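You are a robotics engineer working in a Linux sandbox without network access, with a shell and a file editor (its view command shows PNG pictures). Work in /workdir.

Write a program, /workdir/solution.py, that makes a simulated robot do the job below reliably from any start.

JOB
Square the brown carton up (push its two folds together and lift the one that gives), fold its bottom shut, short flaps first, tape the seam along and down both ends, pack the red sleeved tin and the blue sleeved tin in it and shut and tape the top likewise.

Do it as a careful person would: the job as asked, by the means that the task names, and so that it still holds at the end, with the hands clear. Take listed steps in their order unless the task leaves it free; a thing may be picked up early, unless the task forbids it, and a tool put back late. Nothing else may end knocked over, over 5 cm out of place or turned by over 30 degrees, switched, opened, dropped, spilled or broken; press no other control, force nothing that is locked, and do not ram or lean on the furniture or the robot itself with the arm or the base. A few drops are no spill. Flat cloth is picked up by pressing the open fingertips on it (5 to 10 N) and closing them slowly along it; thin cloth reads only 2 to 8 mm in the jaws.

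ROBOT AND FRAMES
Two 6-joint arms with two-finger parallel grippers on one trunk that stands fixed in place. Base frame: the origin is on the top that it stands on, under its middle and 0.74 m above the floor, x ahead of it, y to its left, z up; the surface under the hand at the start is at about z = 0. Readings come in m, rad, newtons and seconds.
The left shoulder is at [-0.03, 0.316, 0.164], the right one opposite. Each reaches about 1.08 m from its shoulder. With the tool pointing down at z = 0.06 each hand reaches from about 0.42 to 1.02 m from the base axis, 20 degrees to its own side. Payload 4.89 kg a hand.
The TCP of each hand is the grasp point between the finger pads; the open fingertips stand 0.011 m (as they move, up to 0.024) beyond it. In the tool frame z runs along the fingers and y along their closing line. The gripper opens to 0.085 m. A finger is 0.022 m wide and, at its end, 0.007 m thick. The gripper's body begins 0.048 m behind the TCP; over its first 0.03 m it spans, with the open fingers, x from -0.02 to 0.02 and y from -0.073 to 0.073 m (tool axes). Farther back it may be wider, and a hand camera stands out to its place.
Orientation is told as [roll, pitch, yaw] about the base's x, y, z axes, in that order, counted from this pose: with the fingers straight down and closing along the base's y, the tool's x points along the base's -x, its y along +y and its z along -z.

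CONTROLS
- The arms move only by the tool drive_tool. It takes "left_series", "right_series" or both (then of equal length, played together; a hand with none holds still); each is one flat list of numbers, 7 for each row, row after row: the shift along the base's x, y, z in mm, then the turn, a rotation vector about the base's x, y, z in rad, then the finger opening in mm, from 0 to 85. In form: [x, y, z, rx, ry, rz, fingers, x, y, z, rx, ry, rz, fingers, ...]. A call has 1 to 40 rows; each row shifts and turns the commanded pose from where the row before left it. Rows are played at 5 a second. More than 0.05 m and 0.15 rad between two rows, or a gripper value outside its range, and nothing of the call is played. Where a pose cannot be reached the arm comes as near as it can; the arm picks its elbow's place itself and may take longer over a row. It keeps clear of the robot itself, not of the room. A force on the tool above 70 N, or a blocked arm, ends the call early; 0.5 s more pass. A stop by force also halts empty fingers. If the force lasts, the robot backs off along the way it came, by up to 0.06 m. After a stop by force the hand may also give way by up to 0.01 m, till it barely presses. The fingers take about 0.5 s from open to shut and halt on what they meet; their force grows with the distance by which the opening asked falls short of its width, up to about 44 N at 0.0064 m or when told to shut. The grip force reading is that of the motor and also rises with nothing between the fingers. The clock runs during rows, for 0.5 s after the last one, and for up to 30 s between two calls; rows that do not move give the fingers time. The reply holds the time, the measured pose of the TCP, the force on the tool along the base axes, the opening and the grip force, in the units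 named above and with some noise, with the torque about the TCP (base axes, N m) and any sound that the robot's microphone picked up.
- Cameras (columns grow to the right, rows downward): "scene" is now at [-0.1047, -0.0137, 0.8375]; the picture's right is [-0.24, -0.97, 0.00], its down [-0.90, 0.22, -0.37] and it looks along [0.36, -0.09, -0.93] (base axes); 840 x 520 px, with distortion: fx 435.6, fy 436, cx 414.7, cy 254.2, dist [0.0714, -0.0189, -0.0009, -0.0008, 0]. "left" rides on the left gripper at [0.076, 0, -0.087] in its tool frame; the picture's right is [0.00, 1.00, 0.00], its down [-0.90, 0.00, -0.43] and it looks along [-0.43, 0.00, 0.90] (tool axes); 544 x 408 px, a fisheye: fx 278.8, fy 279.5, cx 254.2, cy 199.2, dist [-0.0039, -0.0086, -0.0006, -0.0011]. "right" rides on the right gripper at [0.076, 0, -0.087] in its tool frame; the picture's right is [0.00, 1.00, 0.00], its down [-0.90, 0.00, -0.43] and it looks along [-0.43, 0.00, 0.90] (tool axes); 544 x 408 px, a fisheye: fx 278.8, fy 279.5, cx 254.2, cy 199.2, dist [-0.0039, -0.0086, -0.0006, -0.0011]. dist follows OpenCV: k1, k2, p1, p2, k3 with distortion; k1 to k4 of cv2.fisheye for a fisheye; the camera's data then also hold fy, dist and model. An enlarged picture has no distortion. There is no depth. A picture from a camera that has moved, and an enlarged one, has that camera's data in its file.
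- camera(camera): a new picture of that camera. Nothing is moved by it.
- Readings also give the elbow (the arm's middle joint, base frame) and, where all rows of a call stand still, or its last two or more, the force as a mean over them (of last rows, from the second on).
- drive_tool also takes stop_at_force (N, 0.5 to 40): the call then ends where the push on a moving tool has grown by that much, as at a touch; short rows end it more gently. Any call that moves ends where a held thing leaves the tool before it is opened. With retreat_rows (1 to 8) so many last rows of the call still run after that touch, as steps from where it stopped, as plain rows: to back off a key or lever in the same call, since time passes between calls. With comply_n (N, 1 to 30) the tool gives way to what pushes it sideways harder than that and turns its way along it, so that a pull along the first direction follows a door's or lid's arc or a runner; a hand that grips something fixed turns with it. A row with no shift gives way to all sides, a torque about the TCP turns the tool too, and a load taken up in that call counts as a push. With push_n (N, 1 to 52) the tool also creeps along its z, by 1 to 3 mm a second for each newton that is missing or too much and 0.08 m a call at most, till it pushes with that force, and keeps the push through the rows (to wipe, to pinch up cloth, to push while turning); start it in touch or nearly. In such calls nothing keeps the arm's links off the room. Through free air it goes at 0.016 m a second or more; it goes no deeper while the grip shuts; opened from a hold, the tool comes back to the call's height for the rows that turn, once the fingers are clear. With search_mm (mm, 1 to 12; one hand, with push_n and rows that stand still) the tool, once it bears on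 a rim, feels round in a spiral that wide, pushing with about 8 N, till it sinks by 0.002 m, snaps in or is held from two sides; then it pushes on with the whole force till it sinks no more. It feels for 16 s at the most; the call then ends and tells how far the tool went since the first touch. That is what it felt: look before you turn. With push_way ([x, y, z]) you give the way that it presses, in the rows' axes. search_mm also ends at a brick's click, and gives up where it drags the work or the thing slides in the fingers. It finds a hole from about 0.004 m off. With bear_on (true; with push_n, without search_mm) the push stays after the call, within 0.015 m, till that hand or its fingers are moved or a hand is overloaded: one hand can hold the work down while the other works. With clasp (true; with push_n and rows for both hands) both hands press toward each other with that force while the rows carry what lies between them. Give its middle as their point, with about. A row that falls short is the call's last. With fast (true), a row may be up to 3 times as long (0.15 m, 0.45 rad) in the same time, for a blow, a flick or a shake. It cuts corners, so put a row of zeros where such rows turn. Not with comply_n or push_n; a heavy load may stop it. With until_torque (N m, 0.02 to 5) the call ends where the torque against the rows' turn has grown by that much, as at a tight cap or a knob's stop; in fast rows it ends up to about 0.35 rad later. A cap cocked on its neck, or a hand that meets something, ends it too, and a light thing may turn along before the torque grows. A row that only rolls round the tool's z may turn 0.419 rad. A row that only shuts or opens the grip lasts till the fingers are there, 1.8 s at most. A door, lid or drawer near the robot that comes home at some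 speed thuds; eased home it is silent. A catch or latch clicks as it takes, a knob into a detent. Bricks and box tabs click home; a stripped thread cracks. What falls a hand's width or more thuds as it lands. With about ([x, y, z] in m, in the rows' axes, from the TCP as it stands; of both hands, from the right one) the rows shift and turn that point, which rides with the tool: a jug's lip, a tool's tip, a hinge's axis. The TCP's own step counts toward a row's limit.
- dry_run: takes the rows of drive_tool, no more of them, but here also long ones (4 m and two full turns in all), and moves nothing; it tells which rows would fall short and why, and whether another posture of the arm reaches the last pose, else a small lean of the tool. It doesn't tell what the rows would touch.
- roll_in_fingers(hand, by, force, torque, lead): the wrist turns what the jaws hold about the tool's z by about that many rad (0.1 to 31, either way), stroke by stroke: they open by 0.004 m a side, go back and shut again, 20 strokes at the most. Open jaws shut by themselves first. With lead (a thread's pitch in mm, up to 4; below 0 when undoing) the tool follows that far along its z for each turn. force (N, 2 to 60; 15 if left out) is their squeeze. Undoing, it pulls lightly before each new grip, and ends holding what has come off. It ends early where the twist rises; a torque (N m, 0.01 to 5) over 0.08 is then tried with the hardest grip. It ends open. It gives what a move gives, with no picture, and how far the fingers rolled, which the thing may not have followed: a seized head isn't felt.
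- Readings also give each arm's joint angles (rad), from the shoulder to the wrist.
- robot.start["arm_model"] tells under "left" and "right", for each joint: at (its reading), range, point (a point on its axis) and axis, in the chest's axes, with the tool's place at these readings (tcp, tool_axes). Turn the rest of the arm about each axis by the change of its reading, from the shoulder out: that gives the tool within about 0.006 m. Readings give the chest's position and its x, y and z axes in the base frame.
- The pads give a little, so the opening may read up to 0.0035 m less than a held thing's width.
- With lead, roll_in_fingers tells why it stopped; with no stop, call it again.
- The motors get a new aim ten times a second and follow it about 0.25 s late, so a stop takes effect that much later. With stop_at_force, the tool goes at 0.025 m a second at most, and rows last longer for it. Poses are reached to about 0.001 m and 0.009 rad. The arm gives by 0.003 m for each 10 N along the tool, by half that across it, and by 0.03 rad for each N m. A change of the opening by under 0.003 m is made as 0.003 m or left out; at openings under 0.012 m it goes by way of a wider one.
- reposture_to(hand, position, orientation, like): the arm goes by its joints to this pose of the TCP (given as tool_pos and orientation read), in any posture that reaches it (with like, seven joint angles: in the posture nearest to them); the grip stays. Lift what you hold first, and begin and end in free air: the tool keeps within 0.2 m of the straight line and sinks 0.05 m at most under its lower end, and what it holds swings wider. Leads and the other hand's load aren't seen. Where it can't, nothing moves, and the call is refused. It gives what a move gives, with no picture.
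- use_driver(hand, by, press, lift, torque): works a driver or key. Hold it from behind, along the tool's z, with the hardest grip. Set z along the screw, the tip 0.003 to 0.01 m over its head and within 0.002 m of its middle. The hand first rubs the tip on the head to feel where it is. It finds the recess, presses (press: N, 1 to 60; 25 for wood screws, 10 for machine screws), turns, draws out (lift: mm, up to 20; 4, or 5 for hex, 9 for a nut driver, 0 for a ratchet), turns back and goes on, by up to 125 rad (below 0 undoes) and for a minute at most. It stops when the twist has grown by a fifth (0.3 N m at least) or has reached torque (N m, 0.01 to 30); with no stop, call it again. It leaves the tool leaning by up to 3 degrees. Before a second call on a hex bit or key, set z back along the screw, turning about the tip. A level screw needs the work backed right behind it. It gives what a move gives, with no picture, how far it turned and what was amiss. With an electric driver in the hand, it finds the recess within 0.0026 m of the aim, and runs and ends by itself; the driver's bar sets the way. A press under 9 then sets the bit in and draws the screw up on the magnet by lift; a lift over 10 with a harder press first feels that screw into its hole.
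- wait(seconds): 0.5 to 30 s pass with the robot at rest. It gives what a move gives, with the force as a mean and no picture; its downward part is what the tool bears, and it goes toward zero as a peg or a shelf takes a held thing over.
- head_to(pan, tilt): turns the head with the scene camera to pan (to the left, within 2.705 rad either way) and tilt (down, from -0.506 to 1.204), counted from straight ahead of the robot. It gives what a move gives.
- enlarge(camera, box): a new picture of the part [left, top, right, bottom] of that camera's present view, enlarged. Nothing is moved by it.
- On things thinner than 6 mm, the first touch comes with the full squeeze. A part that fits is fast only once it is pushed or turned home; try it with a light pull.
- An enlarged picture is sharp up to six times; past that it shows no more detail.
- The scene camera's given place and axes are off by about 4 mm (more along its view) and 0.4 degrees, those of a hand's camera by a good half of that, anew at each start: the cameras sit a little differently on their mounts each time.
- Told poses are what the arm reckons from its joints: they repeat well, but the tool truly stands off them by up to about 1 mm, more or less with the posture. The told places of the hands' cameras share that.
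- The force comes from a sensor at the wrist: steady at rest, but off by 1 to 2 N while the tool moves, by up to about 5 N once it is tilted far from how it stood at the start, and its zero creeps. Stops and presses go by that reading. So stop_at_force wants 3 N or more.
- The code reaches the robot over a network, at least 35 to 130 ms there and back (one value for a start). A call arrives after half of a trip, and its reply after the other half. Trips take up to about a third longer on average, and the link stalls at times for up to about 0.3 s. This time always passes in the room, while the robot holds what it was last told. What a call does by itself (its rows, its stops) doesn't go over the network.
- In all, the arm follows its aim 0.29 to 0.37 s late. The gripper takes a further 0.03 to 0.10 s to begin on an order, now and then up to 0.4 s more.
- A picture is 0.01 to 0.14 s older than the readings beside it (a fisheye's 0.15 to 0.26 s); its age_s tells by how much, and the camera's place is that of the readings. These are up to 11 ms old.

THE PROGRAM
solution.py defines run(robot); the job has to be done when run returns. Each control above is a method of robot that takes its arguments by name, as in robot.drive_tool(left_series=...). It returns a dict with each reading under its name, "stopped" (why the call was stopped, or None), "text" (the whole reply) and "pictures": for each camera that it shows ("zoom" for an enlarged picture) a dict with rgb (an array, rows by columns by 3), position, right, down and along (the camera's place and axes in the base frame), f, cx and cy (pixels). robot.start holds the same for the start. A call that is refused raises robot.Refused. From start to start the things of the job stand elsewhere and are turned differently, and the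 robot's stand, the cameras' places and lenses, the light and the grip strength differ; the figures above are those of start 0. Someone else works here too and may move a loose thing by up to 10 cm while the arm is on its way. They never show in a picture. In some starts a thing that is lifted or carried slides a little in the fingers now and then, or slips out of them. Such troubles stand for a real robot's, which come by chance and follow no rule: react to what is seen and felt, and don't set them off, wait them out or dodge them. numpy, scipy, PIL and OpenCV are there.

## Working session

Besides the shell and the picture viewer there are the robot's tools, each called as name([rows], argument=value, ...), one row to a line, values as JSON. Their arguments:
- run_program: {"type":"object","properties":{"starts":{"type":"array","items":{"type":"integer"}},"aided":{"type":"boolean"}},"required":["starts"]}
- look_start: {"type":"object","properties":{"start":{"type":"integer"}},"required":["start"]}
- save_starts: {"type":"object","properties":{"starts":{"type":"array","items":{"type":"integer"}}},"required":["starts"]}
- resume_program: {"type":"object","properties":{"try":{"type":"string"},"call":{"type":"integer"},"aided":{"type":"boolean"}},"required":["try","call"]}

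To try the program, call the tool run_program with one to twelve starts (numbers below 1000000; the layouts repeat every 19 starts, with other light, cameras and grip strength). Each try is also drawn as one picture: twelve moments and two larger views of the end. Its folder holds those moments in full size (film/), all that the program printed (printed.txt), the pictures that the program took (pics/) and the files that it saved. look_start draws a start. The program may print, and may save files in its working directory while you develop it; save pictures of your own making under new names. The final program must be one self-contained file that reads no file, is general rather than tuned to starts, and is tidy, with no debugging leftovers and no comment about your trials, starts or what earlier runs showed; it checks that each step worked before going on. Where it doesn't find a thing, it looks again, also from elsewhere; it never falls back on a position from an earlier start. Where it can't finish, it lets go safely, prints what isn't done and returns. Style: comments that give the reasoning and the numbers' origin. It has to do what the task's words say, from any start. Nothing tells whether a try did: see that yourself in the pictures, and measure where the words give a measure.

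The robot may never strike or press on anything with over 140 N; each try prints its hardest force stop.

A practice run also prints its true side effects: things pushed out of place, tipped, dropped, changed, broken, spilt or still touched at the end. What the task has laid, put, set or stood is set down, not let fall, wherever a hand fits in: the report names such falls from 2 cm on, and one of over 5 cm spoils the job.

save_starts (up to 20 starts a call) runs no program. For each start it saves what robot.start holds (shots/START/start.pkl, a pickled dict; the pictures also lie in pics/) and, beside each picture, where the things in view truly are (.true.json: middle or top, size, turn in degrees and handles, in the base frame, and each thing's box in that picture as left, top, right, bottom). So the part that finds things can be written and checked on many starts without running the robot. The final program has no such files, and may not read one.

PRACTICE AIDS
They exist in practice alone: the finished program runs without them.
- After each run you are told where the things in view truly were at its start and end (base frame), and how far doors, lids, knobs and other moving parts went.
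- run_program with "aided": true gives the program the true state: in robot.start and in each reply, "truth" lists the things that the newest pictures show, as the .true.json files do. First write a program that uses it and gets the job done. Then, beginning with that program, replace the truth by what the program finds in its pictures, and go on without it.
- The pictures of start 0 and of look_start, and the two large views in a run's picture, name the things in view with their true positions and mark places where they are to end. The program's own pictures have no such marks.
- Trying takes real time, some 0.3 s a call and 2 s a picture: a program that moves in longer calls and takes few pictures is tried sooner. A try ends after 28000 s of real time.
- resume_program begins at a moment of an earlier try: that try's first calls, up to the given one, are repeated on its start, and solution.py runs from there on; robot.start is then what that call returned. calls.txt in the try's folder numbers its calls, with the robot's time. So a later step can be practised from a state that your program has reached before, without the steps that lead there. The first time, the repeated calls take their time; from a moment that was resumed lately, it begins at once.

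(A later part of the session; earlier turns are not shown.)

```bash
cd /workdir; sed -n 1,300p src/d_see.py
```

```text
# ---------------------------------------------------------------------------------------- pictures

# Colours are handled as logarithms of red, green and blue. Differences of these do not change with
# the light's strength or cast. Each vector below weighs them into one quality.
LIGHT = np.array([1, 1, 1]) / 3
RED = np.array([1, -1.7, 0.7])      # about 1 more on sleeve and gun than on wood, card or tape
BLUE = np.array([-1, 0, 1])         # about 1.5 more on the blue sleeve, 0.5 more on anything grey
CONTRAST = np.array([LIGHT, [3, -3, 0], [0, -3, 3]])   # hue counts thrice, as it varies little in wood


class Picture:
    """A camera's picture. The balls `hiding` mask the robot's own parts; `mount` is the camera's true pose in its told one."""

    def __init__(self, data, hiding, mount=np.eye(4)):
        camera = pose(data["position"], np.column_stack([data["right"], data["down"], data["along"]])) @ mount
        self.position, self.rotation = camera[:3, 3], camera[:3, :3]
        self.focal, self.centre = np.array([data["f"], data.get("fy", data["f"])]), np.array([data["cx"], data["cy"]])
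        self.model, self.distortion = data.get("model"), data.get("dist")
        self.image = np.dstack([np.log(data["rgb"].astype(np.float32) + 8), np.ones(data["rgb"].shape[:2], np.float32)])
        self.blurred = {}
        self.hide(hiding)

    def project(self, points):
        x, y, z = np.moveaxis(((points - self.position) @ self.rotation).astype(np.float32), -1, 0)
        if self.model == "fisheye":
            radius = np.hypot(x, y) + 1e-9
            angle = np.arctan2(radius, z)
            scale = angle * np.polyval([*self.distortion[3::-1], 1], angle ** 2) / radius
            x, y = x * scale, y * scale
        else:
            x, y = (np.clip(v / np.maximum(z, 0.01), -1.5, 1.5) for v in (x, y))
            if self.model:
                k1, k2, p1, p2, k3 = map(float, self.distortion)
                square = x * x + y * y
                scale = 1 + square * (k1 + square * (k2 + square * k3))
                x, y = (x * scale + 2 * p1 * x * y + p2 * (square + 2 * x * x),
                        y * scale + 2 * p2 * x * y + p1 * (square + 2 * y * y))
        return (np.stack([x, y], -1) * self.focal + self.centre).astype(np.float32)

    def hide(self, balls):
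        """Mark what lies behind these balls as not seen."""
        seen = self.image[..., 3].copy()
        for *centre, radius in balls:
            sight = centre - self.position
            if sight @ self.rotation[:, 2] > radius:
                across = axes(sight, self.rotation[:, 0])
                rim = [centre + radius * across @ [cos(angle), sin(angle), 0] for angle in range(0, 360, 30)]
                cv2.fillConvexPoly(seen, np.rint(self.project(np.array(rim))).astype(np.int32), 0)
        self.image, self.blurred = np.dstack([self.image[..., :3], seen]), {}

    def sample(self, points, blur):
        """The colours at these points, smoothed over `blur` metres there, and how far each is seen (0 to 1)."""
        pixels = self.project(points).reshape(-1, 2)
        sigma = max(0.5, round(2 * blur * self.focal[0] / norm(points.reshape(-1, 3)[0] - self.position)) / 2)
        if sigma not in self.blurred:
            self.blurred[sigma] = cv2.GaussianBlur(self.image, (0, 0), sigma)
        rows = np.resize(pixels, (len(pixels) // 1000 + 1, 1000, 2))   # remap takes no very long rows
        values = cv2.remap(self.blurred[sigma], rows, None, cv2.INTER_LINEAR).reshape(-1, 4)[:len(pixels)]
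        values = values.reshape(points.shape[:-1] + (4,))
        return values[..., :3], values[..., 3]


def step_of(colour, strength):
    """An edge with about this much more of a colour on its inside."""
    return lambda inside, on, outside: (inside - outside) @ colour / strength


def any_step(inside, on, outside):
    return norm((inside - outside) @ CONTRAST.T) / 0.3


def dark_line(strength):
    return lambda inside, on, outside: (np.minimum(inside @ LIGHT, outside @ LIGHT) - on @ LIGHT) / strength


def any_edge(*colours):
    return np.maximum(any_step(*colours), dark_line(0.3)(*colours))


PIECE = 4   # samples to a piece of an edge; they are averaged first, which evens out wood grain and noise
UNSEEN = 0.33   # what a piece out of sight scores: more than a missing one, less than one that is met


def straight(a, b, outward, pieces):
    """An edge from a to b as sample points, and the direction across it."""
    share = ((np.arange(pieces * PIECE) + 0.5) / (pieces * PIECE)).reshape(pieces, PIECE, 1)
    points = np.array(a) * (1 - share) + np.array(b) * share
    return points, outward + 0 * points


def circle(middle, radius, pieces):
    angles = np.linspace(0, 360, pieces * PIECE, endpoint=False).reshape(pieces, PIECE, 1)
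    outward = X * cos(angles) + Y * sin(angles)
    return middle + radius * outward, outward


def joined(*edges):
    return tuple(np.concatenate(part) for part in zip(*edges))


class Outline:
    """The edges by which a thing is known, in groups that each have their own look."""

    def __init__(self, *groups, possible=lambda frames: True):
        self.groups, self.pieces = groups, sum(len(points) for _, (points, _) in groups)
        self.possible = possible   # tells the poses where the thing can be at all

    def score(self, picture, frames, width, groups=None):
        """How well the edges are met (0 to 1) at each of the poses, probing `width` metres to either side."""
        total, count = np.zeros(len(frames)), 0
        for look, (points, outward) in self.groups[:groups]:
            probes = np.stack([points - width * outward, points, points + width * outward])
            for first in range(0, len(frames), 400):
                colours, seen = picture.sample(apply(frames[first:first + 400], probes.reshape(-1, 3)), width / 2)
                strength = np.maximum(look(*np.moveaxis(colours.reshape(-1, *probes.shape).mean(3), 1, 0)), 0)
                is_seen = seen.reshape(-1, *probes.shape[:3]).min((1, 3)) > 0.95
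                total[first:first + 400] += np.where(is_seen, strength / (strength + 0.4), UNSEEN).sum(1)
            count += len(points)
        return total / count * self.possible(frames)

    def refine(self, picture, frame, width, reach=(0, 0), plane=np.eye(4)):
        """The best pose near one, moving along a plane, and its score. First all within `reach` (metres, degrees) are tried."""
        size = max(norm(points[..., :2]).max() for _, (points, _) in self.groups)
        finest = max(0.0015, 1.6 * norm(frame[:3, 3] - picture.position) / picture.focal[0])   # some pixels wide

        def best_of(shifts, turns, probe):
            steps = np.array(list(product(shifts, shifts, turns)))
            frames = plane @ shifted(inverse(plane) @ frame, steps)
            scores = self.score(picture, frames, probe) - 1e-4 * norm(steps / (np.abs(steps).max(0) + 1e-9))
            return frames[scores.argmax()], scores.max(), not steps[scores.argmax()].any()

        frame = best_of(sweep(-reach[0], reach[0], width), sweep(-reach[1], reach[1], np.degrees(width / size)), width)[0]
        for probe in np.geomspace(width, finest / 4, 6):
            for _ in range(6):
                steps = np.array([-0.4, 0, 0.4]) * probe
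                frame, score, stays = best_of(steps, np.degrees(steps / size), max(probe, finest))
                if stays:
                    break
        return frame, score

    def search(self, picture, points, pivots, yaws, width):
        """The best pose, and its score, of all that have one of the thing's `pivots` at one of the points."""
        if not len(points):
            return np.eye(4), 0
        frames = np.array([placed(np.array(pivot), 0 * Z, turn(Z, yaw)) for pivot, yaw in product(pivots, yaws)])
        frames = np.repeat(frames[None], len(points), 0)
        frames[..., :3, 3] += points[:, None]
        frames = frames.reshape(-1, 4, 4)
        frames = frames[np.argsort(-self.score(picture, frames, width, groups=1))[:3000]]
        frames, found = frames[np.argsort(-self.score(picture, frames, width))], []
        while len(frames) and len(found) < 4:
            found.append(self.refine(picture, frames[0], width))
            frames = frames[np.abs(frames - frames[0]).max((1, 2)) > 0.06]
        return max(found, key=lambda result: result[1])


class TinOutline(Outline):
    """A sleeved tin, standing, or else fallen on its side or its top."""

    def __init__(self, colour):
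        super().__init__(*self.edges(colour, *TIN[:2], 2 * TIN[2]))
        self.fallen = Outline(*self.edges(colour, 0.052, 0.022, 0.045))   # it tapers, so both show about this face

    @staticmethod
    def edges(colour, length, width, height, sleeve=0.0355):
        """Of each side's upper and lower edge, one borders the sleeve's colour, whichever way it is seen."""
        return (
            (step_of(colour, 1), joined(*[straight([s * sleeve, -width, height], [s * sleeve, width, height], s * X, 3) for s in (1, -1)])),
            (step_of(colour, 1), joined(*[straight([-sleeve, s * width, z], [sleeve, s * width, z], s * Y, 3) for s in (1, -1) for z in (0, height)])),
            (any_step, joined(*[straight([s * length, -width, height], [s * length, width, height], s * X, 2) for s in (1, -1)],
                              *[straight([e * sleeve, s * width, height], [e * length, s * width, height], s * Y, 1) for s in (1, -1) for e in (1, -1)])))

    def score(self, *where, **options):
        return np.maximum(super().score(*where, **options), self.fallen.score(*where, **options) - 0.015)   # the less likely


HUB = np.array([0.033, 0.0095, 0.054])
SLIT = np.array([0.052, 0.0875, 0.01])   # the middle of one slit between the flat carton's upper flaps


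def gun_outline():
    """The red hub and handle, the roll's rim and the roller's black end."""
    return Outline(
        (step_of(RED, 0.7), circle(HUB, 0.037, 10)),
        (step_of(RED, 0.7), joined(*[straight([-0.148, HANDLE_LINE + s * 0.0105, z], [-0.035, HANDLE_LINE + s * 0.0105, z], s * Y, 4)
                                     for s in (1, -1) for z in (0.014, 0.044)],
                                   *[straight([x, HANDLE_LINE - 0.007, 0.042], [x, HANDLE_LINE + 0.007, 0.042], s * X, 2)
                                     for x, s in ((-0.153, -1), (-0.025, 1))])),
        (any_step, circle(HUB, 0.053, 10)),
        (step_of(-LIGHT, 0.7), circle(ROLLER * (X + Y) + Z * HUB[2], ROLLER_RADIUS, 4)))


def carton_outline():
    """The flat carton's slits, rim and creases. The slits lie off its middle, which tells the two folds apart."""
    rim, crease, left, right = FLAT_HALF_WIDTH + 0.001, INNER[2], FIXED_FOLD + 0.003, GIVING_FOLD
    return Outline(
        (dark_line(0.4), joined(*[straight([SLIT[0], s * (crease + 0.003), SLIT[2]], [SLIT[0], s * (rim - 0.003), SLIT[2]], X, 3) for s in (1, -1)])),
        (any_step, joined(*[straight([left, s * rim, 0.007], [SLIT[0], s * rim, 0.011], s * Y, 4) for s in (1, -1)],
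                          *[straight([SLIT[0], s * rim, 0.013], [right, s * rim, 0.012], s * Y, 5) for s in (1, -1)],
                          straight([left, -rim, 0.007], [left, rim, 0.007], -X, 7), straight([right, -rim, 0.012], [right, rim, 0.012], X, 7))),
        (dark_line(0.05), joined(*[straight([left, s * crease, 0.008], [right, s * crease, 0.014], Y, 4) for s in (1, -1)])))


def box_outline(box, picture, clutter=None):
    """The box's edges that its own walls and flaps do not hide in a picture. Clutter has edges everywhere, but the box cannot be in it."""
    def possible(frames):
        return clutter is None or map_value(clutter, apply(frames, (OUTER - 0.025) * list(product((1, 0, -1), repeat=3)))).all(-1)

    plates, edges = box.plates()
    points, along = joined(*[straight(a, b, b - a, round(norm(b - a) / 0.035)) for a, b in edges])
    sight = unit(apply(inverse(box.frame), picture.position) - points)
    hidden = np.zeros(len(points), bool)
    for corner, *sides in plates:
        normal = np.cross(*sides)
        distance = (corner - points) @ normal / (sight @ normal + 1e-12)
        shares = (points + distance[..., None] * sight - corner) @ np.transpose([side / (side @ side) for side in sides])
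        hidden |= ((distance > 0.008) & (np.abs(shares - 0.5) < 0.495).all(-1)).any(1)
    return Outline((any_edge, (points[~hidden], unit(np.cross(along, sight))[~hidden])), possible=possible)


def fit_box(picture, box, reach=(0, 0), clutter=None):
    """The box at the best pose within `reach` (metres, degrees) of where it is thought to be, and its score."""
    for width in max(0.006, reach[0] / 14), 0.003:   # what it hides of itself changes as it is moved
        frame, score = box_outline(box, picture, clutter).refine(picture, box.frame, width, reach)
        box, reach = box.but(frame=frame), (0, 0)
    return box, score


def best_fit(picture, shapes, *search):
    return max((fit_box(picture, shape, *search) for shape in shapes), key=lambda result: result[1])


def find_box(picture, shapes, clutter, plain=1):
    """The best of the shapes that the box may have, and its score. Unless one scores `plain` in place, 12 cm around are searched."""
    near = best_fit(picture, shapes, (0.018, 7))
    far = near if near[1] > plain else best_fit(picture, shapes, (0.12, 35), clutter)
    return far if far[1] > near[1] + 0.05 else near


def best_shape(picture, shape_at, expected, angles):
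    """The shape at that angle which meets most edges. It takes a whole piece more to overrule what is expected."""
    def merit(angle):
        box = shape_at(angle)
        outline = box_outline(box, picture)
        return (outline.score(picture, box.frame[None], 0.003)[0] - 0.5) * outline.pieces - np.clip(abs(angle - expected) / 12, 0, 1) ** 2

    return shape_at(max(angles, key=merit))


def fit_shape(picture, box):
    """The lying box with its walls, or the standing one with its upper flaps, at the angles that they show."""
    if not box.upper_end and not box.shut:
        return best_shape(picture, lambda angle: box.but(angle=angle), box.angle, box.angle + sweep(-8, 8, 1))
    for k in (2, 3, 0, 1) if box.upper_end and box.upper_end not in box.flat_ends else ():
        if k > 1 or max(box.folded[2:]) < 30:   # folded long flaps hide the short ones
            box = best_shape(picture, lambda angle: box.but(folded=box.folded[:k] + (angle,) + box.folded[k + 1:]), box.folded[k], range(-15, 79, 3))
    return box


def shows_tape(picture, box, *stretches):
    """Whether tape lies all along these stretches of the standing box: the seam (0) and the end walls (-1, 1)."""
    for end in stretches:
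        if end:
            line = [[end * OUTER[0], 0, box.top() - depth] for depth in sweep(0.008, 0.04, 0.004)]
        else:
            line = [[along, 0, box.top()] for along in sweep(-0.09, 0.09, 0.01)]
        colours, seen = picture.sample(apply(box.ground(), np.array(line) + np.array([[0 * Y], [0.045 * Y], [-0.045 * Y]])), 0.002)
        bare = (colours[1:].mean(0) - colours[0]) @ BLUE < 0.2   # the card beside it is bluer by about 0.5
        if (bare & (seen.min(0) > 0.95)).mean() > 0.25:
            return False
    return True


# The leaflets are A3 sheets on stands that lean back. Their frame is at the middle of the lower edge.
LEAFLET_HALF_WIDTH, LEAFLET_LENGTH, LEAFLET_SLOPE = 0.21, 0.297, X * sin(27) + Z * cos(27)


def leaflet_outline():
    foot = Y * LEAFLET_HALF_WIDTH
    return Outline(
        (step_of(LIGHT + BLUE, 0.8), straight(-foot, foot, -X, 8)),
        (step_of(LIGHT + BLUE, 0.8), joined(*[straight(s * foot, s * foot + 0.12 * LEAFLET_SLOPE, s * Y, 3) for s in (1, -1)])))


def leaflet_block(place):
    """The sheet with 2 cm behind it."""
    return place @ pose(0 * Z, axes(LEAFLET_SLOPE, X)) @ pose([0.01, 0, LEAFLET_LENGTH / 2]), np.array([0.01, LEAFLET_HALF_WIDTH, LEAFLET_LENGTH / 2])


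OUTLINES = {"gun": gun_outline(), "red tin": TinOutline(RED), "blue tin": TinOutline(BLUE / 1.5), "carton": carton_outline()}
MAP_POINTS = np.insert(MAP_LOW + MAP_STEP * np.moveaxis(np.indices(MAP_SHAPE), 0, -1), 2, 0, -1)


def table_colour(colours, seen):
    """The wood's colour: the median of all that is brownish within the arms' reach."""
    return np.median(colours[(seen > 0.95) & (colours @ BLUE < -0.2) & (norm(MAP_POINTS - [0.3, -0.1, 0]) < 0.6)], 0)


def find(picture, name, near=None):
    """The best pose for a loose thing anywhere in a picture, or within 20 cm of a pose, and its score."""
```

```bash
cd /workdir; sed -n 300,543p src/d_see.py; cat /tmp/kall_079.txt
```

```text
    """The best pose for a loose thing anywhere in a picture, or within 20 cm of a pose, and its score."""
    outline = OUTLINES[name]
    height = {"gun": HUB[2], "carton": SLIT[2]}.get(name, 2 * TIN[2])
    points = MAP_POINTS + height * Z
    colours, seen = picture.sample(points, 0.001)
    if name == "carton":   # a slit is much darker than the plain brown card on both sides of it
        closed = cv2.morphologyEx(colours, cv2.MORPH_CLOSE, np.ones((3, 3)))
        plain = cv2.morphologyEx(closed, cv2.MORPH_GRADIENT, np.ones((7, 7))).max(-1) < 0.3
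        clue = (closed - colours) @ LIGHT * plain * (norm((closed - table_colour(colours, seen)) @ CONTRAST.T) < 0.6)
        pivots, yaws, width, least = (SLIT, SLIT * [1, -1, 1]), range(0, 360, 2), 0.005, 0.1
    else:
        clue = cv2.blur((colours - table_colour(colours, seen)) @ (BLUE / 1.5 if name == "blue tin" else RED) * seen, (7, 7))
        pivots, yaws = ([HUB], range(0, 360, 5)) if name == "gun" else ([height * Z], range(0, 180, 10))
        width, least = 0.006, 0.35
    possible = (seen > 0.95) & (points[..., 0] < 0.62) & (near is None or norm(MAP_POINTS - near[:3, 3]) < 0.2)
    clue = np.where(possible, clue, 0).ravel()
    order = np.argsort(-clue)[:400]
    return outline.search(picture, points.reshape(-1, 3)[order[clue[order] > least]], pivots, yaws, width)


def without_gun(picture, name, places):
    """The gun's red hub can pass for the red tin, so it is masked for that."""
    if name != "red tin" or "gun" not in places:
        return picture
    picture = copy(picture)
    picture.hide([[*apply(places["gun"], HUB), 0.04]])
    return picture


def find_again(picture, name, places):
    """The place and score of a loose thing that is probably where it was, but may have been moved."""
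    picture, old = without_gun(picture, name, places), places[name]
    near = OUTLINES[name].refine(picture, old, 0.004, (0.012, 5))
    far = near if near[1] > PLAIN else find(picture, name, old)
    if picture.model == "fisheye":
        is_credible = far[1] > FAINT
    else:   # from afar and half hidden, a tin also fits when turned on the spot
        is_credible = far[1] > FOUND + 0.03 and (name not in TINS or apart(far[0], old)[0] > 0.03)
    place, score = far if is_credible and far[1] > near[1] + 0.03 else near
    return place @ on_table(0, 0, 180 * (name in TINS and place[:3, 0] @ old[:3, 0] < 0)), score


def find_leaflets(picture):
    outline, found = leaflet_outline(), []
    points = MAP_POINTS[(MAP_POINTS[..., 0] > 0.3) & (MAP_POINTS[..., 0] < 0.62)].reshape(-1, MAP_SHAPE[1], 3)[:, ::3].reshape(-1, 3)
    for _ in range(2):
        place, score = outline.search(picture, points, [0 * Z], range(-16, 17, 4), 0.006)
        found += [place] * int(score > FOUND)
        points = points[np.abs(points[:, 1] - place[1, 3]) > 2 * LEAFLET_HALF_WIDTH]
    return found


def covered(picture, points, blocks):
    """Which of the points lie behind one of the blocks in a picture, or within 14 mm of that."""
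    mask = np.zeros(picture.image.shape[:2], np.uint8)
    for frame, half in blocks:
        hull = cv2.convexHull(picture.project(apply(frame, np.array(list(product((1, -1), repeat=3))) * (half + [0.014, 0.014, 0]))))
        cv2.fillConvexPoly(mask, np.rint(hull).astype(np.int32), 1)
    return cv2.remap(mask, picture.project(points), None, cv2.INTER_NEAREST) > 0


def strange_cells(picture, places, leaflets):
    """The map cells that show anything but bare table and the loose things at these places, and those seen at all."""
    colours, seen = picture.sample(MAP_POINTS, 0.002)
    wood, loose = table_colour(colours, seen), [block for name, place in places.items() for block in blocks_of(name, place)]
    # Shadows change the wood's lightness softly and its hue hardly; things differ in hue or have sharp edges.
    sharp = cv2.morphologyEx((colours @ LIGHT).astype(np.float32), cv2.MORPH_GRADIENT, np.ones((3, 3)))
    strange = (np.abs((colours - wood) @ BLUE) > 0.25) | ((colours - wood) @ RED > 0.25) | (sharp > 0.4)
    # The gun's handle, which is off the table, casts a sharp and reddish one, though.
    shaded = np.min([block_distance(MAP_POINTS, *block) for block in blocks_of("gun", places["gun"])], 0) < 0.06
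    # A bare tin mirrors the table in its sides, so at the back of the bench, where the camera sees much of the
    # sides, anything grey and over 5 cm wide is taken for the top of one.
    tops = MAP_POINTS + 2 * TIN[2] * Z
    top_colours, top_seen = picture.sample(tops, 0.004)
    grey = ((top_colours - wood) @ BLUE > 0.2) & (top_seen > 0.95) & ~covered(picture, tops, loose + list(map(leaflet_block, leaflets)))
    metal = cv2.morphologyEx(grey.astype(np.uint8), cv2.MORPH_OPEN, cv2.getStructuringElement(cv2.MORPH_ELLIPSE, (11, 11))) > 0
    strange &= (seen > 0.95) & ~covered(picture, MAP_POINTS, loose)
    return (strange | metal & (MAP_POINTS[..., 0] > 0.42)) & ~shaded, seen > 0.95


def clutter_map(pictures, places, leaflets):
    """Each map cell's distance from anything but bare table and the loose things."""
    strange, seen = np.any([strange_cells(picture, places, leaflets) for picture in pictures], 0)
    strange = cv2.morphologyEx(strange.astype(np.uint8), cv2.MORPH_OPEN, np.ones((2, 2)))
    _, labels, stats, _ = cv2.connectedComponentsWithStats(strange)
    strange = (stats[:, cv2.CC_STAT_AREA] > 12)[labels] & (labels > 0)   # smaller specks are knots in the wood
    strange = cv2.morphologyEx(strange.astype(np.uint8), cv2.MORPH_CLOSE, np.ones((7, 7))) > 0   # wooden parts look like table
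    nearest = distance_transform_edt(~seen, return_distances=False, return_indices=True)
    return distance_transform_edt(~strange[tuple(nearest)]) * MAP_STEP   # what is hidden is taken to be like its surroundings


POST_BALLS = np.array([[*a + (b - a) * share, radius] for a, b, radius in zip(POST_FROM, POST_TO, POST_RADII)
                       for share in sweep(0, 0.6, 0.03)])   # its top is out of the scene camera's view
# The caps' outlines from the head, with the arms folded back, measured at a height of 0.22 m.
CAPS, CAP_RADII = np.array([[0.0574, 0.4147, 0.22], [0.0574, -0.4167, 0.22]]), np.array([0.059, 0.0535, 0])
# A loose thing's outline scores about 0.55 on it, and below 0.42 elsewhere. FAINT will do where it is expected.
FAINT, FOUND, SURE, PLAIN = UNSEEN + 0.04, 0.42, 0.46, 0.52
BOX_FOUND, BOX_PLAIN = 0.5, 0.62    # the box's scores about 0.7, and mostly under 0.6 where only some edges are met
HEAD_PANS, HEAD_TILT = (-0.15, -0.7, 0.4), 1.2   # the first looks at the table between the arms


class Eyes:
    """Takes pictures and finds the things in them."""

    def __init__(self, cell):
        self.cell, self.robot = cell, cell.robot
        self.mount = np.eye(4)   # the scene camera's true pose in its told one
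        self.pan = self.overview = None
        self.doubted = {}        # the place at which a thing was missed at the last check

    def clear_view(self, pan=HEAD_PANS[0]):
        self.cell.fold_back(*self.cell.arms)
        if pan != self.pan:
            self.robot.head_to(pan=pan, tilt=HEAD_TILT)
            self.pan = pan

    def scene_picture(self, data):
        return Picture(data, np.vstack([POST_BALLS, *[arm.balls() + [0, 0, 0, 0.012] for arm in self.cell.arms]]), self.mount)

    def glance(self):
        """A picture past the arms, wherever they are."""
        return self.scene_picture(self.robot.camera(camera="scene")["pictures"]["scene"])

    def look(self, pan=HEAD_PANS[0]):
        self.clear_view(pan)
        return self.glance()

    def calibrate(self):
        """Correct the scene camera by the blue caps on the arms' bases; untold, it is off by 1 cm on the table."""
        self.clear_view()
        picture = self.overview = Picture(self.robot.camera(camera="scene")["pictures"]["scene"], NO_LOAD)
        points, outward = circle(0 * Z, 1, 16)
        outline = Outline((any_step, (points * CAP_RADII, outward)))
        caps = [outline.refine(picture, pose(cap), 0.004, (0.024, 0)) for cap in CAPS]
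        if min(score for _, score in caps) > FOUND:
            true, shown = ((np.array(points) - picture.position) @ picture.rotation for points in (CAPS, [cap[:3, 3] for cap, _ in caps]))
            # The least turn and shift, weighed by their told spreads, that bring both caps within half a millimetre.
            error = least_squares(lambda error: [*np.cross(unit(Rotation.from_rotvec(error[:3]).apply(shown)), true - error[3:]).ravel() / 0.0005,
                                                 *error / [0.007, 0.007, 0.007, 0.004, 0.004, 0.008]], np.zeros(6)).x
            self.mount = pose(error[3:], Rotation.from_rotvec(error[:3]).as_matrix())

    def close_up(self, middle, radius):
        """An enlarged part of the scene camera's view."""
        self.clear_view()
        whole = self.overview
        centre, half = whole.project(middle), radius * whole.focal[0] / norm(middle - whole.position)
        size = whole.image.shape[1::-1]
        box = np.clip([centre - half, centre + half], 0, size).ravel()
        return self.scene_picture(self.robot.enlarge(camera="scene", box=[int(edge) for edge in box])["pictures"]["zoom"])

    def hand_picture(self, arm):
        self.cell.wait(0.5)   # its pictures are up to 0.26 s old
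        fingers = [[*apply(arm.tool, [0, side * (arm.width / 2 + out), along]), radius] for side in (1, -1)
                   for out, along, radius in ((0.004, 0.01, 0.014), (0.008, -0.008, 0.016), (0.016, -0.03, 0.022), (-0.02, -0.068, 0.025))]
        hiding = np.vstack([fingers, POST_BALLS, self.cell.other(arm).balls()])
        return Picture(self.robot.camera(camera=arm.side)["pictures"][arm.side], hiding)

    def views(self):
        """Pictures of the table from ever other places."""
        for pan in HEAD_PANS:
            yield self.look(pan)
        left, right = self.cell.arms
        for arm, x, y in ((left, 0.54, -0.03), (right, 0.4, -0.45), (right, 0.3, -0.7), (left, 0.2, 0.08), (left, 0.4, 0.25)):
            with suppress(Trouble):
                self.cell.travel(arm, pose([x, y, 0.36], TOOL_DOWN))
                yield self.hand_picture(arm)

    def find_things(self, names, known):
        """The places of loose things, and the pictures that it took. `known` are the places of others."""
        places, scores, pictures = {}, dict.fromkeys(sorted(names, key=lambda name: name != "gun"), FOUND), []
        for picture in self.views():
            pictures.append(picture)
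            for name in scores:
                place, score = find(without_gun(picture, name, {**known, **places}), name) if scores[name] < SURE else (None, 0)
                if score > scores[name]:
                    places[name], scores[name] = place, score
            if min(scores.values()) > SURE:
                break
        if len(places) < len(names):
            raise Trouble("could not find the " + " and the ".join(sorted(set(names) - set(places))))
        return places, pictures

    def survey(self):
        """Find the loose things, and note all else on the bench as things to keep clear of."""
        cell = self.cell
        # Until the bench has been seen, the hands keep above the leaflets' height and go no farther ahead.
        cell.drive({arm: [raised(arm.aim, max(0, 0.42 - arm.aim[2, 3]))] for arm in cell.arms})
        cell.blocks["bench"] = [(pose([0.75, 0, 0]), np.array([0.5, 2, 0.3])),
                                (pose(X * (max(arm.tool[0, 3] for arm in cell.arms) + 0.25)), np.array([0.1, 2, 2]))]
        self.calibrate()
        places, pictures = self.find_things(list(OUTLINES), {})
        pictures = [picture for picture in pictures if picture.model != "fisheye"]
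        leaflets = [place for picture in pictures for place in find_leaflets(picture)]
        cell.clutter = clutter_map(pictures, places, leaflets)
        if leaflets:   # their stands are 17 cm deep, so the wall is no nearer than that behind them
            wall = pose(X * (max(place[0, 3] for place in leaflets) + 0.27)), np.array([0.1, 2, 2])
            cell.blocks["bench"] = [wall, *map(leaflet_block, leaflets)]
        return places

    def check(self, name, place, is_gone):
        """Stop if a look past or from a hand misses a thing; but not twice running at a place that a clear view has confirmed."""
        before = self.doubted.pop(name, None)
        if (before is None or apart(before, place)[0] > 0.012) and is_gone():
            self.doubted[name] = place
            raise Trouble(f"the {name} is not where it was")

    def loose_thing(self, name, places, arm):
        """Where a thing is that a hand is lined up on; someone may have moved it meanwhile."""
        place, score = find_again(self.hand_picture(arm), name, places)
        self.check(name, places[name], lambda: score < FAINT)
        return places[name] if score < FAINT or is_near(place, places[name], 0.007, 3.5) else place   # that is this camera's own error

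    def grip_on_gun(self, arm, grip):
        """The tool's pose in the frame of the gun that it holds, which may have pivoted and slid between the pads."""
        picture, pads = self.hand_picture(arm), pose(arm.tool[:3, 3], axes(arm.tool[:3, 1], arm.tool[:3, 0]))
        near, far = (OUTLINES["gun"].refine(picture, arm.tool @ inverse(grip), 0.003, reach, pads) for reach in ((0.003, 4), (0.024, 16)))
        gun, score = far if far[1] > near[1] + 0.04 else near
        if score < FOUND:
            raise Trouble("the gun does not show in the fingers")
        return inverse(gun) @ arm.tool

    def flat_carton(self, place):
        """Where exactly the flat carton is, which was seen at this place."""
        return OUTLINES["carton"].refine(self.close_up(apply(place, FLAT_MIDDLE * X), 0.26), place, 0.004, (0.008, 2))[0]

    def box(self, picture, shapes):
        """Where the box is and what shape it has, from this picture or else from others; and a close-up of it."""
        for picture in chain([picture], self.views()):
            box, score = find_box(picture, shapes, self.cell.clutter)
            if score > BOX_FOUND:
                picture = self.close_up(box.frame[:3, 3], 0.22)
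                # Card against card shows little, so it takes the close-up to tell which flaps are folded.
                box = best_fit(picture, [box.but(folded=folded) for folded in {shape.folded for shape in shapes}])[0]
                return fit_box(picture, fit_shape(picture, box))[0], picture
        raise Trouble("could not find the box")

    def tins_in(self, box, arm):
        """The tins whose sleeves show on the floor of the box, to a hand above it."""
        points = footprint(-INNER[0] + 0.01, INNER[0] - 0.01, INNER[1] - 0.01, 0.004)[:, :3] + Z * 2 * TIN[2]
        colours, seen = self.hand_picture(arm).sample(apply(box.ground(), points), 0.002)
        colours = colours[seen > 0.95] - np.median(colours[seen > 0.95], 0)
        # A sleeve's top is a sixth of that area; a third of one will do.
        return {name for name, colour in zip(TINS, (RED, BLUE / 1.5)) if (colours @ colour > 0.5).sum() > len(points) / 18}
```

```bash
cd /workdir; python dev/build.py dev last=0; cat dev/spy.py | head -90; cat dev/surv.py
```

```text
# ---- dev: logging
import time as _time, json as _json, traceback as _tb, pickle as _pickle
np.set_printoptions(precision=4,suppress=True,linewidth=200)
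_LOG=open('log.txt','a',buffering=1)
def log(*a): print(*a,file=_LOG)
def _mm(f): p=table_place(f); return '(%.0f %.0f %.1f)'%(p[0]*1000,p[1]*1000,p[2])
REPLAY={}
class Spy:
    def __init__(s,robot): s.robot=robot; s.start=robot.start; s.Refused=robot.Refused; s.n=globals().get('CALL0',0); s.truth={}; s.cell=None; s.t=0; s.new={}; s.last={k:v for k,v in robot.start.items() if k!='pictures'}
    def __getattr__(s,name):
        def f(**kw):
            debug=kw.pop('debug',False)
            if s.n+1 in REPLAY:
                was,r=REPLAY[s.n+1]; assert was==name,(s.n+1,was,name)
            else: r=getattr(s.robot,name)(**kw)
            s.n+=1; s.t=r.get('time',s.t)
            keep={k:v for k,v in r.items() if k!='pictures' or (name in('camera','enlarge') and not debug and globals().get('KEEP',True))}
            with open('replies.pkl','ab') as g: _pickle.dump((s.n,name,keep),g)
            if 'left_tool_pos' in r: s.last={k:v for k,v in r.items() if k!='pictures'}
            if name in('camera','enlarge'): s.new={}
            for t in r.get('truth') or (): s.truth[t['name']]=t; s.new[t['name']]=t
            fr=[x for x in _tb.extract_stack() if x.name not in('_run_code','_run_module_as_main','run_path','_run_module_code','f','drive','play','run','<lambda>','w','<module>','accomplish','attempt','_press')][-2:]
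            o='%d %s t=%.0f'%(s.n,'/'.join('%s:%d'%(x.name,x.lineno) for x in fr),s.t)
            if name in('camera','enlarge'):
                with open('truth.jsonl','a') as g: g.write(_json.dumps({'call':s.n,'cam':kw['camera'] if name=='camera' else 'zoom','truth':r.get('truth'),'q':[a.joints.tolist() for a in s.cell.arms],'w':[float(a.width) for a in s.cell.arms],'corr':s.job.eyes.mount.tolist(),'box':None if s.job.box is None else _bx(s.job.box),'shapes':[_bx(b) for b in s.job.shapes],'by':[x.name for x in _tb.extract_stack()][-6:-1],'held':{k:(v[0],v[1].tolist()) for k,v in s.job.held.items()},'places':{n:p.tolist() for n,p in s.job.places.items()},'step':s.step})+'\n')
                log(o,name,kw['camera'])
            elif name in('drive_tool','wait'):
                for h in [k[:-7] for k in kw if k.endswith('series')] or ['left','right']:
                    o+=' |%s p%s F%s M%s w%.1f'%(h[0],np.round(np.array(r[h+'_tool_pos'])*1000).astype(int).tolist(),r[h+'_wrist_force'],r[h+'_wrist_torque'],r[h+'_grip_width']*1000)
                if r.get('heard'): o+=' H:'+str(r['heard'])[:60]
                if r['stopped']: o+=' STOP '+str(r['stopped'])[:90]
                if 'out of reach' in r['text']: o+=' REACH '+[l for l in r['text'].split('\n') if 'out of reach' in l][0][-110:]
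                log(o.replace(', ',','))
            return r
        return f
def _true(spy,name):
    n,d={'carton':('brown carton',0),'gun':('red tape gun',0),'red tin':('red sleeved tin',90),'blue tin':('blue sleeved tin',90)}[name]
    t=spy.new.get(n); return '-' if t is None else _mm(on_table(*t['centre'][:2],t['yaw']+d))
def _wrap(cls,name,show):
    g=getattr(cls,name)
    def w(*a,**k):
        r=g(*a,**k); show(r,*a); return r
    setattr(cls,name,w)
_find=find
def find(picture,name,near=None):
    r=_find(picture,name,near); log('  find',name,'-' if r[0] is None else _mm(r[0]),'%.2f'%r[1],'true',_true(SPY,name)); return r
def _bx(b): return [b.frame.tolist(),[int(x) for x in b.shut],[float(x) for x in b.folded],float(b.angle)]
def _ub(v): return Box(np.array(v[0]),tuple(v[1]),tuple(v[2]),v[3])
_wrap(Eyes,'flat_carton',lambda r,s,p: log('  carton',_mm(r),'true',_true(SPY,'carton')))
_fa=find_again
def find_again(picture,name,places):
    r=_fa(picture,name,places)
    if r[1]<0.5 or not is_near(r[0],places[name],0.005,3): log('  again',name,_mm(r[0]),'%.2f'%r[1],'was',_mm(places[name]),'true',_true(SPY,name))
    return r
def _showbox(b):
    T=SPY.new; f=b.frame; t=T.get('brown carton'); i=T.get('brown carton inside'); tr=None; ax=0 if abs(f[2,0])<0.5 else 1
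    if i is not None and abs(f[2,2])>0.9: tr=np.array(i['top'][:2]),i['yaw']
    elif t is not None: tr=(np.array(t['centre'])-turn(Z,wrapped(t['yaw']-heading(f[:3,ax]),90))@f[:3,:3]@[0,0.077,0])[:2],t['yaw']
    return '(%.0f %.0f %.1f) up%d %s a%.0f'%(f[0,3]*1000,f[1,3]*1000,heading(f[:3,ax]),b.upper_end,[round(x) for x in b.folded],b.angle)+('' if tr is None else ' err(%.0f %.0f %.1f)'%(*(f[:2,3]-tr[0])*1000,wrapped(heading(f[:3,ax])-tr[1],90)))
def _flaps(): return ' '.join('%s=%.0f'%(''.join(w[0] for w in k.split()[2:4]),t['now']) for k,t in sorted(SPY.new.items()) if 'now' in t and 'carton' in k)
_fb=find_box
def find_box(picture,shapes,*c):
    r=_fb(picture,shapes,*c); log('  find_box',_showbox(r[0]),'%.2f'%r[1]); return r
_wrap(Eyes,'box',lambda r,*a: log('  BOX',_showbox(r[0]),_flaps()))
_wrap(Eyes,'tins_in',lambda r,*a: log('  TINS IN',r,[(k[:4],t['centre'],t['yaw']) for k,t in SPY.new.items() if 'sleeved' in k]))
_wrap(Eyes,'grip_on_gun',lambda r,s,a,g: log('  GUN IN HAND roller off',(apply(g@inverse(r),ROLLER)-ROLLER)*1000,'pitch %.1f'%np.degrees(twist(r,g)[1])))
_st=shows_tape
def shows_tape(p,b,*e):
    r=_st(p,b,*e); log('  TAPE',e,r); return r
_w=Cell.press
def _press(s,arm,direction,*a):
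    _w(s,arm,direction,*a); j=SPY.job
    if len(arm.load): log('      roller',np.round(apply(inverse(j.box.ground())@s.left.tool@inverse(j.held['left'][1]),ROLLER)*1000,1),'F',np.round(j.box.ground()[:3,:3].T@(s.left.force-a[-1]),1))
Cell.press=_press
_b=Cell.begin
def _begin(c,*moves,**k): log('  rooms',[round(m.room*1000) for m in moves]); _b(c,*moves,**k)
Cell.begin=_begin
_init=Trouble.__init__
def _tinit(s,*a):
    _init(s,*a); fr=[x for x in _tb.extract_stack() if x.name not in('_run_code','_run_module_as_main','run_path','_run_module_code','run','<module>','_tinit','accomplish','attempt','w')]
    if not any(x.name in('best','will_do','rolling') for x in fr[:-1]): log('  !!TROUBLE',a,' '.join('%s:%d'%(x.name,x.lineno) for x in fr))
Trouble.__init__=_tinit
def _state(job):
    d={k:v for k,v in job.__dict__.items() if k not in('cell','eyes','plan','left','right')}; d['box']=job.box and _bx(job.box); d['shapes']=[_bx(b) for b in job.shapes]; d["rolling_site"]=job.rolling_site and _bx(job.rolling_site)
    return d,job.cell.blocks,job.cell.clutter,job.eyes.mount,job.eyes.pan,SPY.last,job.eyes.overview and {**job.eyes.overview.__dict__,'image':np.zeros((520,840,1),'u1'),'blurred':{}},[(a.aim,a.opening,a.load) for a in job.cell.arms]
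def flaps(tag='',box=[300,120,520,300]):
    SPY.enlarge(camera='scene',box=box,debug=True); log('   ',tag,_flaps(),[(t['top'],t['yaw']) for k,t in SPY.new.items() if k=='brown carton inside'])
def dev_job(robot):
# run the real survey offline on saved pictures -> /workdir/dev/surv/K.pkl
import sys; sys.path.insert(0,'/workdir/dev')
from see import *
import os,kmock
os.makedirs('/workdir/dev/surv',exist_ok=True)
def survey(r):
    k=int(r.split('start')[-1])%19; rob=kmock.Rob(k); rob.step=''; D=xlib.loadpic(sorted(glob.glob(r+'/pics/00[56]_scene.png'))[0])
    rob.head_to=lambda **kw: None; rob.camera=lambda camera: {'pictures':{'scene':D}}
    job=S.Job(rob); job.survey(); return k,job
if __name__=='__main__':
  for r in sorted(glob.glob('/workdir/runs/035*'))+sorted(glob.glob('/workdir/runs/038*')):
    if int(r.split('start')[-1])%19==2 or (sys.argv[1:] and str(int(r.split('start')[-1])%19) not in sys.argv[1:]): continue
    t0=time.time(); k,job=survey(r); th=lay.layout(k)[2]; o=''
    for n,tn,d in(('red tin','red sleeved tin',90),('blue tin','blue sleeved tin',90),('carton','brown carton',0),('gun','red tape gun',0)):
        e=S.table_place(job.places[n])-np.array(th[tn])-[0,0,d]; o+=' | %s (%.1f %.1f %.1f)'%(n,e[0]*1000,e[1]*1000,S.wrapped(e[2],180 if d else 360))
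    print(k,'%.1fs'%(time.time()-t0),o,len(job.cell.blocks['bench']),flush=True)
    pickle.dump((job.places,job.cell.blocks['bench'],job.cell.clutter),open('/workdir/dev/surv/%d.pkl'%k,'wb'))
```

run_program(starts=[2], aided=true)

```text
start 2: the program crashed; ended at 0 s after 0 calls; force stops 0; side effects: none; picture: runs/079_start2/film.png
truly, at the start (base frame, m): red sleeved tin middle [0.213, -0.409, 0.021], turned -15.0 degrees; brown carton inside top [0.135, -0.673, 0.079], turned -44.0 degrees; blue sleeved tin middle [0.483, -0.457, 0.021], turned -83.0 degrees; leaflet middle [0.597, 0.05, 0.133], turned -90.0 degrees; red tape gun middle [0.268, -0.961, 0.029], turned 17.0 degrees; brown carton back bottom flap middle [0.212, -0.809, 0.011], turned to 0.0 degrees (shut 90.0, open 0.0); flat strap middle [0.466, 0.05, 0.015], turned -90.0 degrees; brown carton back wall middle [0.274, -0.745, 0.011], turned to 178.0 degrees (shut 90.0, open 0.0); flat strap middle [0.418, 0.05, 0.015], turned -90.0 degrees; brown carton front bottom flap middle [0.104, -0.704, 0.002], turned to 0.0 degrees (shut 90.0, open 0.0); brown carton left bottom flap middle [0.089, -0.684, 0.008], turned to 0.0 degrees (shut 90.0, open 0.0); brown carton right top flap middle [0.351, -0.702, 0.004], turned to -0.0 degrees (shut 90.0, open 0.0); brown carton back top flap middle [0.336, -0.682, 0.011], turned to 0.0 degrees (shut 90.0, open 0.0); round pie tin middle [0.62, -0.27, 0.023], turned -90.0 degrees; end handle middle [0.425, -0.218, 0.009], turned -90.0 degrees; brown carton left wall middle [0.148, -0.623, 0.008], turned to 2.0 degrees (shut 90.0, open 0.0)
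truly, at the end (base frame, m): red sleeved tin middle [0.213, -0.409, 0.021], turned -15.0 degrees; brown carton inside top [0.135, -0.673, 0.079], turned -44.0 degrees; blue sleeved tin middle [0.483, -0.457, 0.021], turned -83.0 degrees; leaflet middle [0.597, 0.05, 0.133], turned -90.0 degrees; red tape gun middle [0.268, -0.961, 0.029], turned 17.0 degrees; brown carton back bottom flap middle [0.212, -0.809, 0.011], turned to 0.0 degrees (shut 90.0, open 0.0); flat strap middle [0.466, 0.05, 0.015], turned -90.0 degrees; brown carton back wall middle [0.274, -0.745, 0.011], turned to 178.0 degrees (shut 90.0, open 0.0); flat strap middle [0.418, 0.05, 0.015], turned -90.0 degrees; brown carton front bottom flap middle [0.104, -0.704, 0.002], turned to 0.0 degrees (shut 90.0, open 0.0); brown carton left bottom flap middle [0.089, -0.684, 0.008], turned to 0.0 degrees (shut 90.0, open 0.0); brown carton right top flap middle [0.351, -0.702, 0.004], turned to -0.0 degrees (shut 90.0, open 0.0); brown carton back top flap middle [0.336, -0.682, 0.011], turned to 0.0 degrees (shut 90.0, open 0.0); round pie tin middle [0.62, -0.27, 0.023], turned -90.0 degrees; end handle middle [0.425, -0.218, 0.009], turned -90.0 degrees; brown carton left wall middle [0.148, -0.623, 0.008], turned to 2.0 degrees (shut 90.0, open 0.0)
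truly, parts that move: brown carton back bottom flap turns from 90 (shut) to 0 (open) degrees: 0 at the start, 0 to 0 on the way, 0 at the end; brown carton back wall turns from 90 (shut) to 0 (open) degrees: 178 at the start, 178 to 178 on the way, 178 at the end; brown carton front bottom flap turns from 90 (shut) to 0 (open) degrees: 0 at the start, 0 to 0 on the way, 0 at the end; brown carton left bottom flap turns from 90 (shut) to 0 (open) degrees: 0 at the start, 0 to 0 on the way, 0 at the end; brown carton right top flap turns from 90 (shut) to 0 (open) degrees: -0 at the start, -0 to -0 on the way, -0 at the end; brown carton back top flap turns from 90 (shut) to 0 (open) degrees: 0 at the start, 0 to 0 on the way, 0 at the end; brown carton left wall turns from 90 (shut) to 0 (open) degrees: 2 at the start, 2 to 2 on the way, 2 at the end
Traceback (most recent call last):
  File "solution.py", line 2567, in run
    _pickle.dump((k+1,SPY.n,_state(job)),open('state%02d.pkl'%(k+1),'wb')); print('done')
                  ^
UnboundLocalError: cannot access local variable 'k' where it is not associated with a value
```

```bash
cd /workdir; python dev/build.py dev last=1; sed -n 90,130p dev/spy.py; cat /tmp/kall_079.txt
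```

```text
def dev_job(robot):
    global SPY
    SPY=Spy(robot); job=SPY.job=Job(SPY); SPY.cell=job.cell; SPY.step=''
    return job
def run(robot):
    first=0
    if globals().get('STATE') and robot.start['time']>0:
        import base64,zlib
        first,n,(d,blocks,clutter,mount,pan,*more,arms)=_pickle.loads(zlib.decompress(base64.b64decode(STATE)))
        REPLAY.update(_pickle.loads(zlib.decompress(base64.b64decode(REPLIES))))
        if not globals().get('AFTER'): robot.start=more[0]
        job=dev_job(robot); SPY.n,job.cell.blocks,job.cell.clutter,job.eyes.mount,job.eyes.pan=n,blocks,clutter,mount,pan; job.__dict__.update(d)
        job.box=job.box and _ub(job.box); job.shapes=[_ub(b) for b in job.shapes]; job.rolling_site=job.rolling_site and _ub(job.rolling_site)
        for a,(a.aim,a.opening,a.load) in zip(job.cell.arms,arms): pass
        if more[1]: job.eyes.overview=Picture.__new__(Picture); job.eyes.overview.__dict__.update(more[1])
        if globals().get('AFTER'):
            for a in job.cell.arms: a.aim=a.tool; a.opening=a.width
            AFTER(job)
    else: job=dev_job(robot)
    t0=_time.time(); done=[]
    steps=[('survey',job.survey),('plan',job.choose_sites)]+[(s[0],partial(job.accomplish,s[1:])) for s in job.steps()]
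    try:
        for k,(what,step) in list(enumerate(steps))[first:globals().get('LAST')]:
            _pickle.dump((k,SPY.n,_state(job)),open('state%02d.pkl'%k,'wb')); SPY.step=what
            log('STEP %d %s real %.0f'%(k,what,_time.time()-t0)); done.append('%d@%d'%(k,SPY.n)); step()
            if k==1: log('  sites W',_mm(job.taping_site),'T',_mm(job.turning_site),job.sense,'S',_mm(job.squaring_site),_mm(job.rolling_site.frame))
        _pickle.dump((k+1,SPY.n,_state(job)),open('state%02d.pkl'%(k+1),'wb')); print('done')
    except Trouble as e:
        print('GAVE UP in',k,what,':',e,[(x.name,x.lineno) for x in _tb.extract_tb(e.__traceback__)][1:])
        try: SPY.camera(camera='scene',debug=True)
        except Exception: pass
    print('steps',' '.join(done[-3:]),'real %.0f'%(_time.time()-t0))
```

run_program(starts=[2], aided=true)

```text
start 2: the program ran to its end; ended at 28 s after 7 calls; force stops 0; side effects: none; picture: runs/080_start2/film.png
truly, at the start (base frame, m): red sleeved tin middle [0.213, -0.409, 0.021], turned -15.0 degrees; brown carton inside top [0.135, -0.673, 0.079], turned -44.0 degrees; blue sleeved tin middle [0.483, -0.457, 0.021], turned -83.0 degrees; leaflet middle [0.597, 0.05, 0.133], turned -90.0 degrees; red tape gun middle [0.268, -0.961, 0.029], turned 17.0 degrees; brown carton back bottom flap middle [0.212, -0.809, 0.011], turned to 0.0 degrees (shut 90.0, open 0.0); flat strap middle [0.466, 0.05, 0.015], turned -90.0 degrees; brown carton back wall middle [0.274, -0.745, 0.011], turned to 178.0 degrees (shut 90.0, open 0.0); flat strap middle [0.418, 0.05, 0.015], turned -90.0 degrees; brown carton front bottom flap middle [0.104, -0.704, 0.002], turned to 0.0 degrees (shut 90.0, open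 0.0); brown carton left bottom flap middle [0.089, -0.684, 0.008], turned to 0.0 degrees (shut 90.0, open 0.0); brown carton right top flap middle [0.351, -0.702, 0.004], turned to -0.0 degrees (shut 90.0, open 0.0); brown carton back top flap middle [0.336, -0.682, 0.011], turned to 0.0 degrees (shut 90.0, open 0.0); round pie tin middle [0.62, -0.27, 0.023], turned -90.0 degrees; end handle middle [0.425, -0.218, 0.009], turned -90.0 degrees; brown carton left wall middle [0.148, -0.623, 0.008], turned to 2.0 degrees (shut 90.0, open 0.0)
truly, at the end (base frame, m): brown carton middle [0.166, -0.641, 0.002], turned -44.0 degrees; red sleeved tin middle [0.213, -0.409, 0.021], turned -15.0 degrees; brown carton inside top [0.135, -0.673, 0.079], turned -44.0 degrees; blue sleeved tin middle [0.483, -0.457, 0.021], turned -83.0 degrees
truly, parts that move: brown carton back bottom flap turns from 90 (shut) to 0 (open) degrees: 0 at the start, 0 to 0 on the way, 0 at the end; brown carton back wall turns from 90 (shut) to 0 (open) degrees: 178 at the start, 178 to 178 on the way, 178 at the end; brown carton front bottom flap turns from 90 (shut) to 0 (open) degrees: 0 at the start, 0 to 0 on the way, 0 at the end; brown carton left bottom flap turns from 90 (shut) to 0 (open) degrees: 0 at the start, 0 to 0 on the way, 0 at the end; brown carton right top flap turns from 90 (shut) to 0 (open) degrees: -0 at the start, -0 to -0 on the way, -0 at the end; brown carton back top flap turns from 90 (shut) to 0 (open) degrees: 0 at the start, 0 to 0 on the way, 0 at the end; brown carton left wall turns from 90 (shut) to 0 (open) degrees: 2 at the start, 2 to 2 on the way, 2 at the end
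done
steps 0@0 real 25
```

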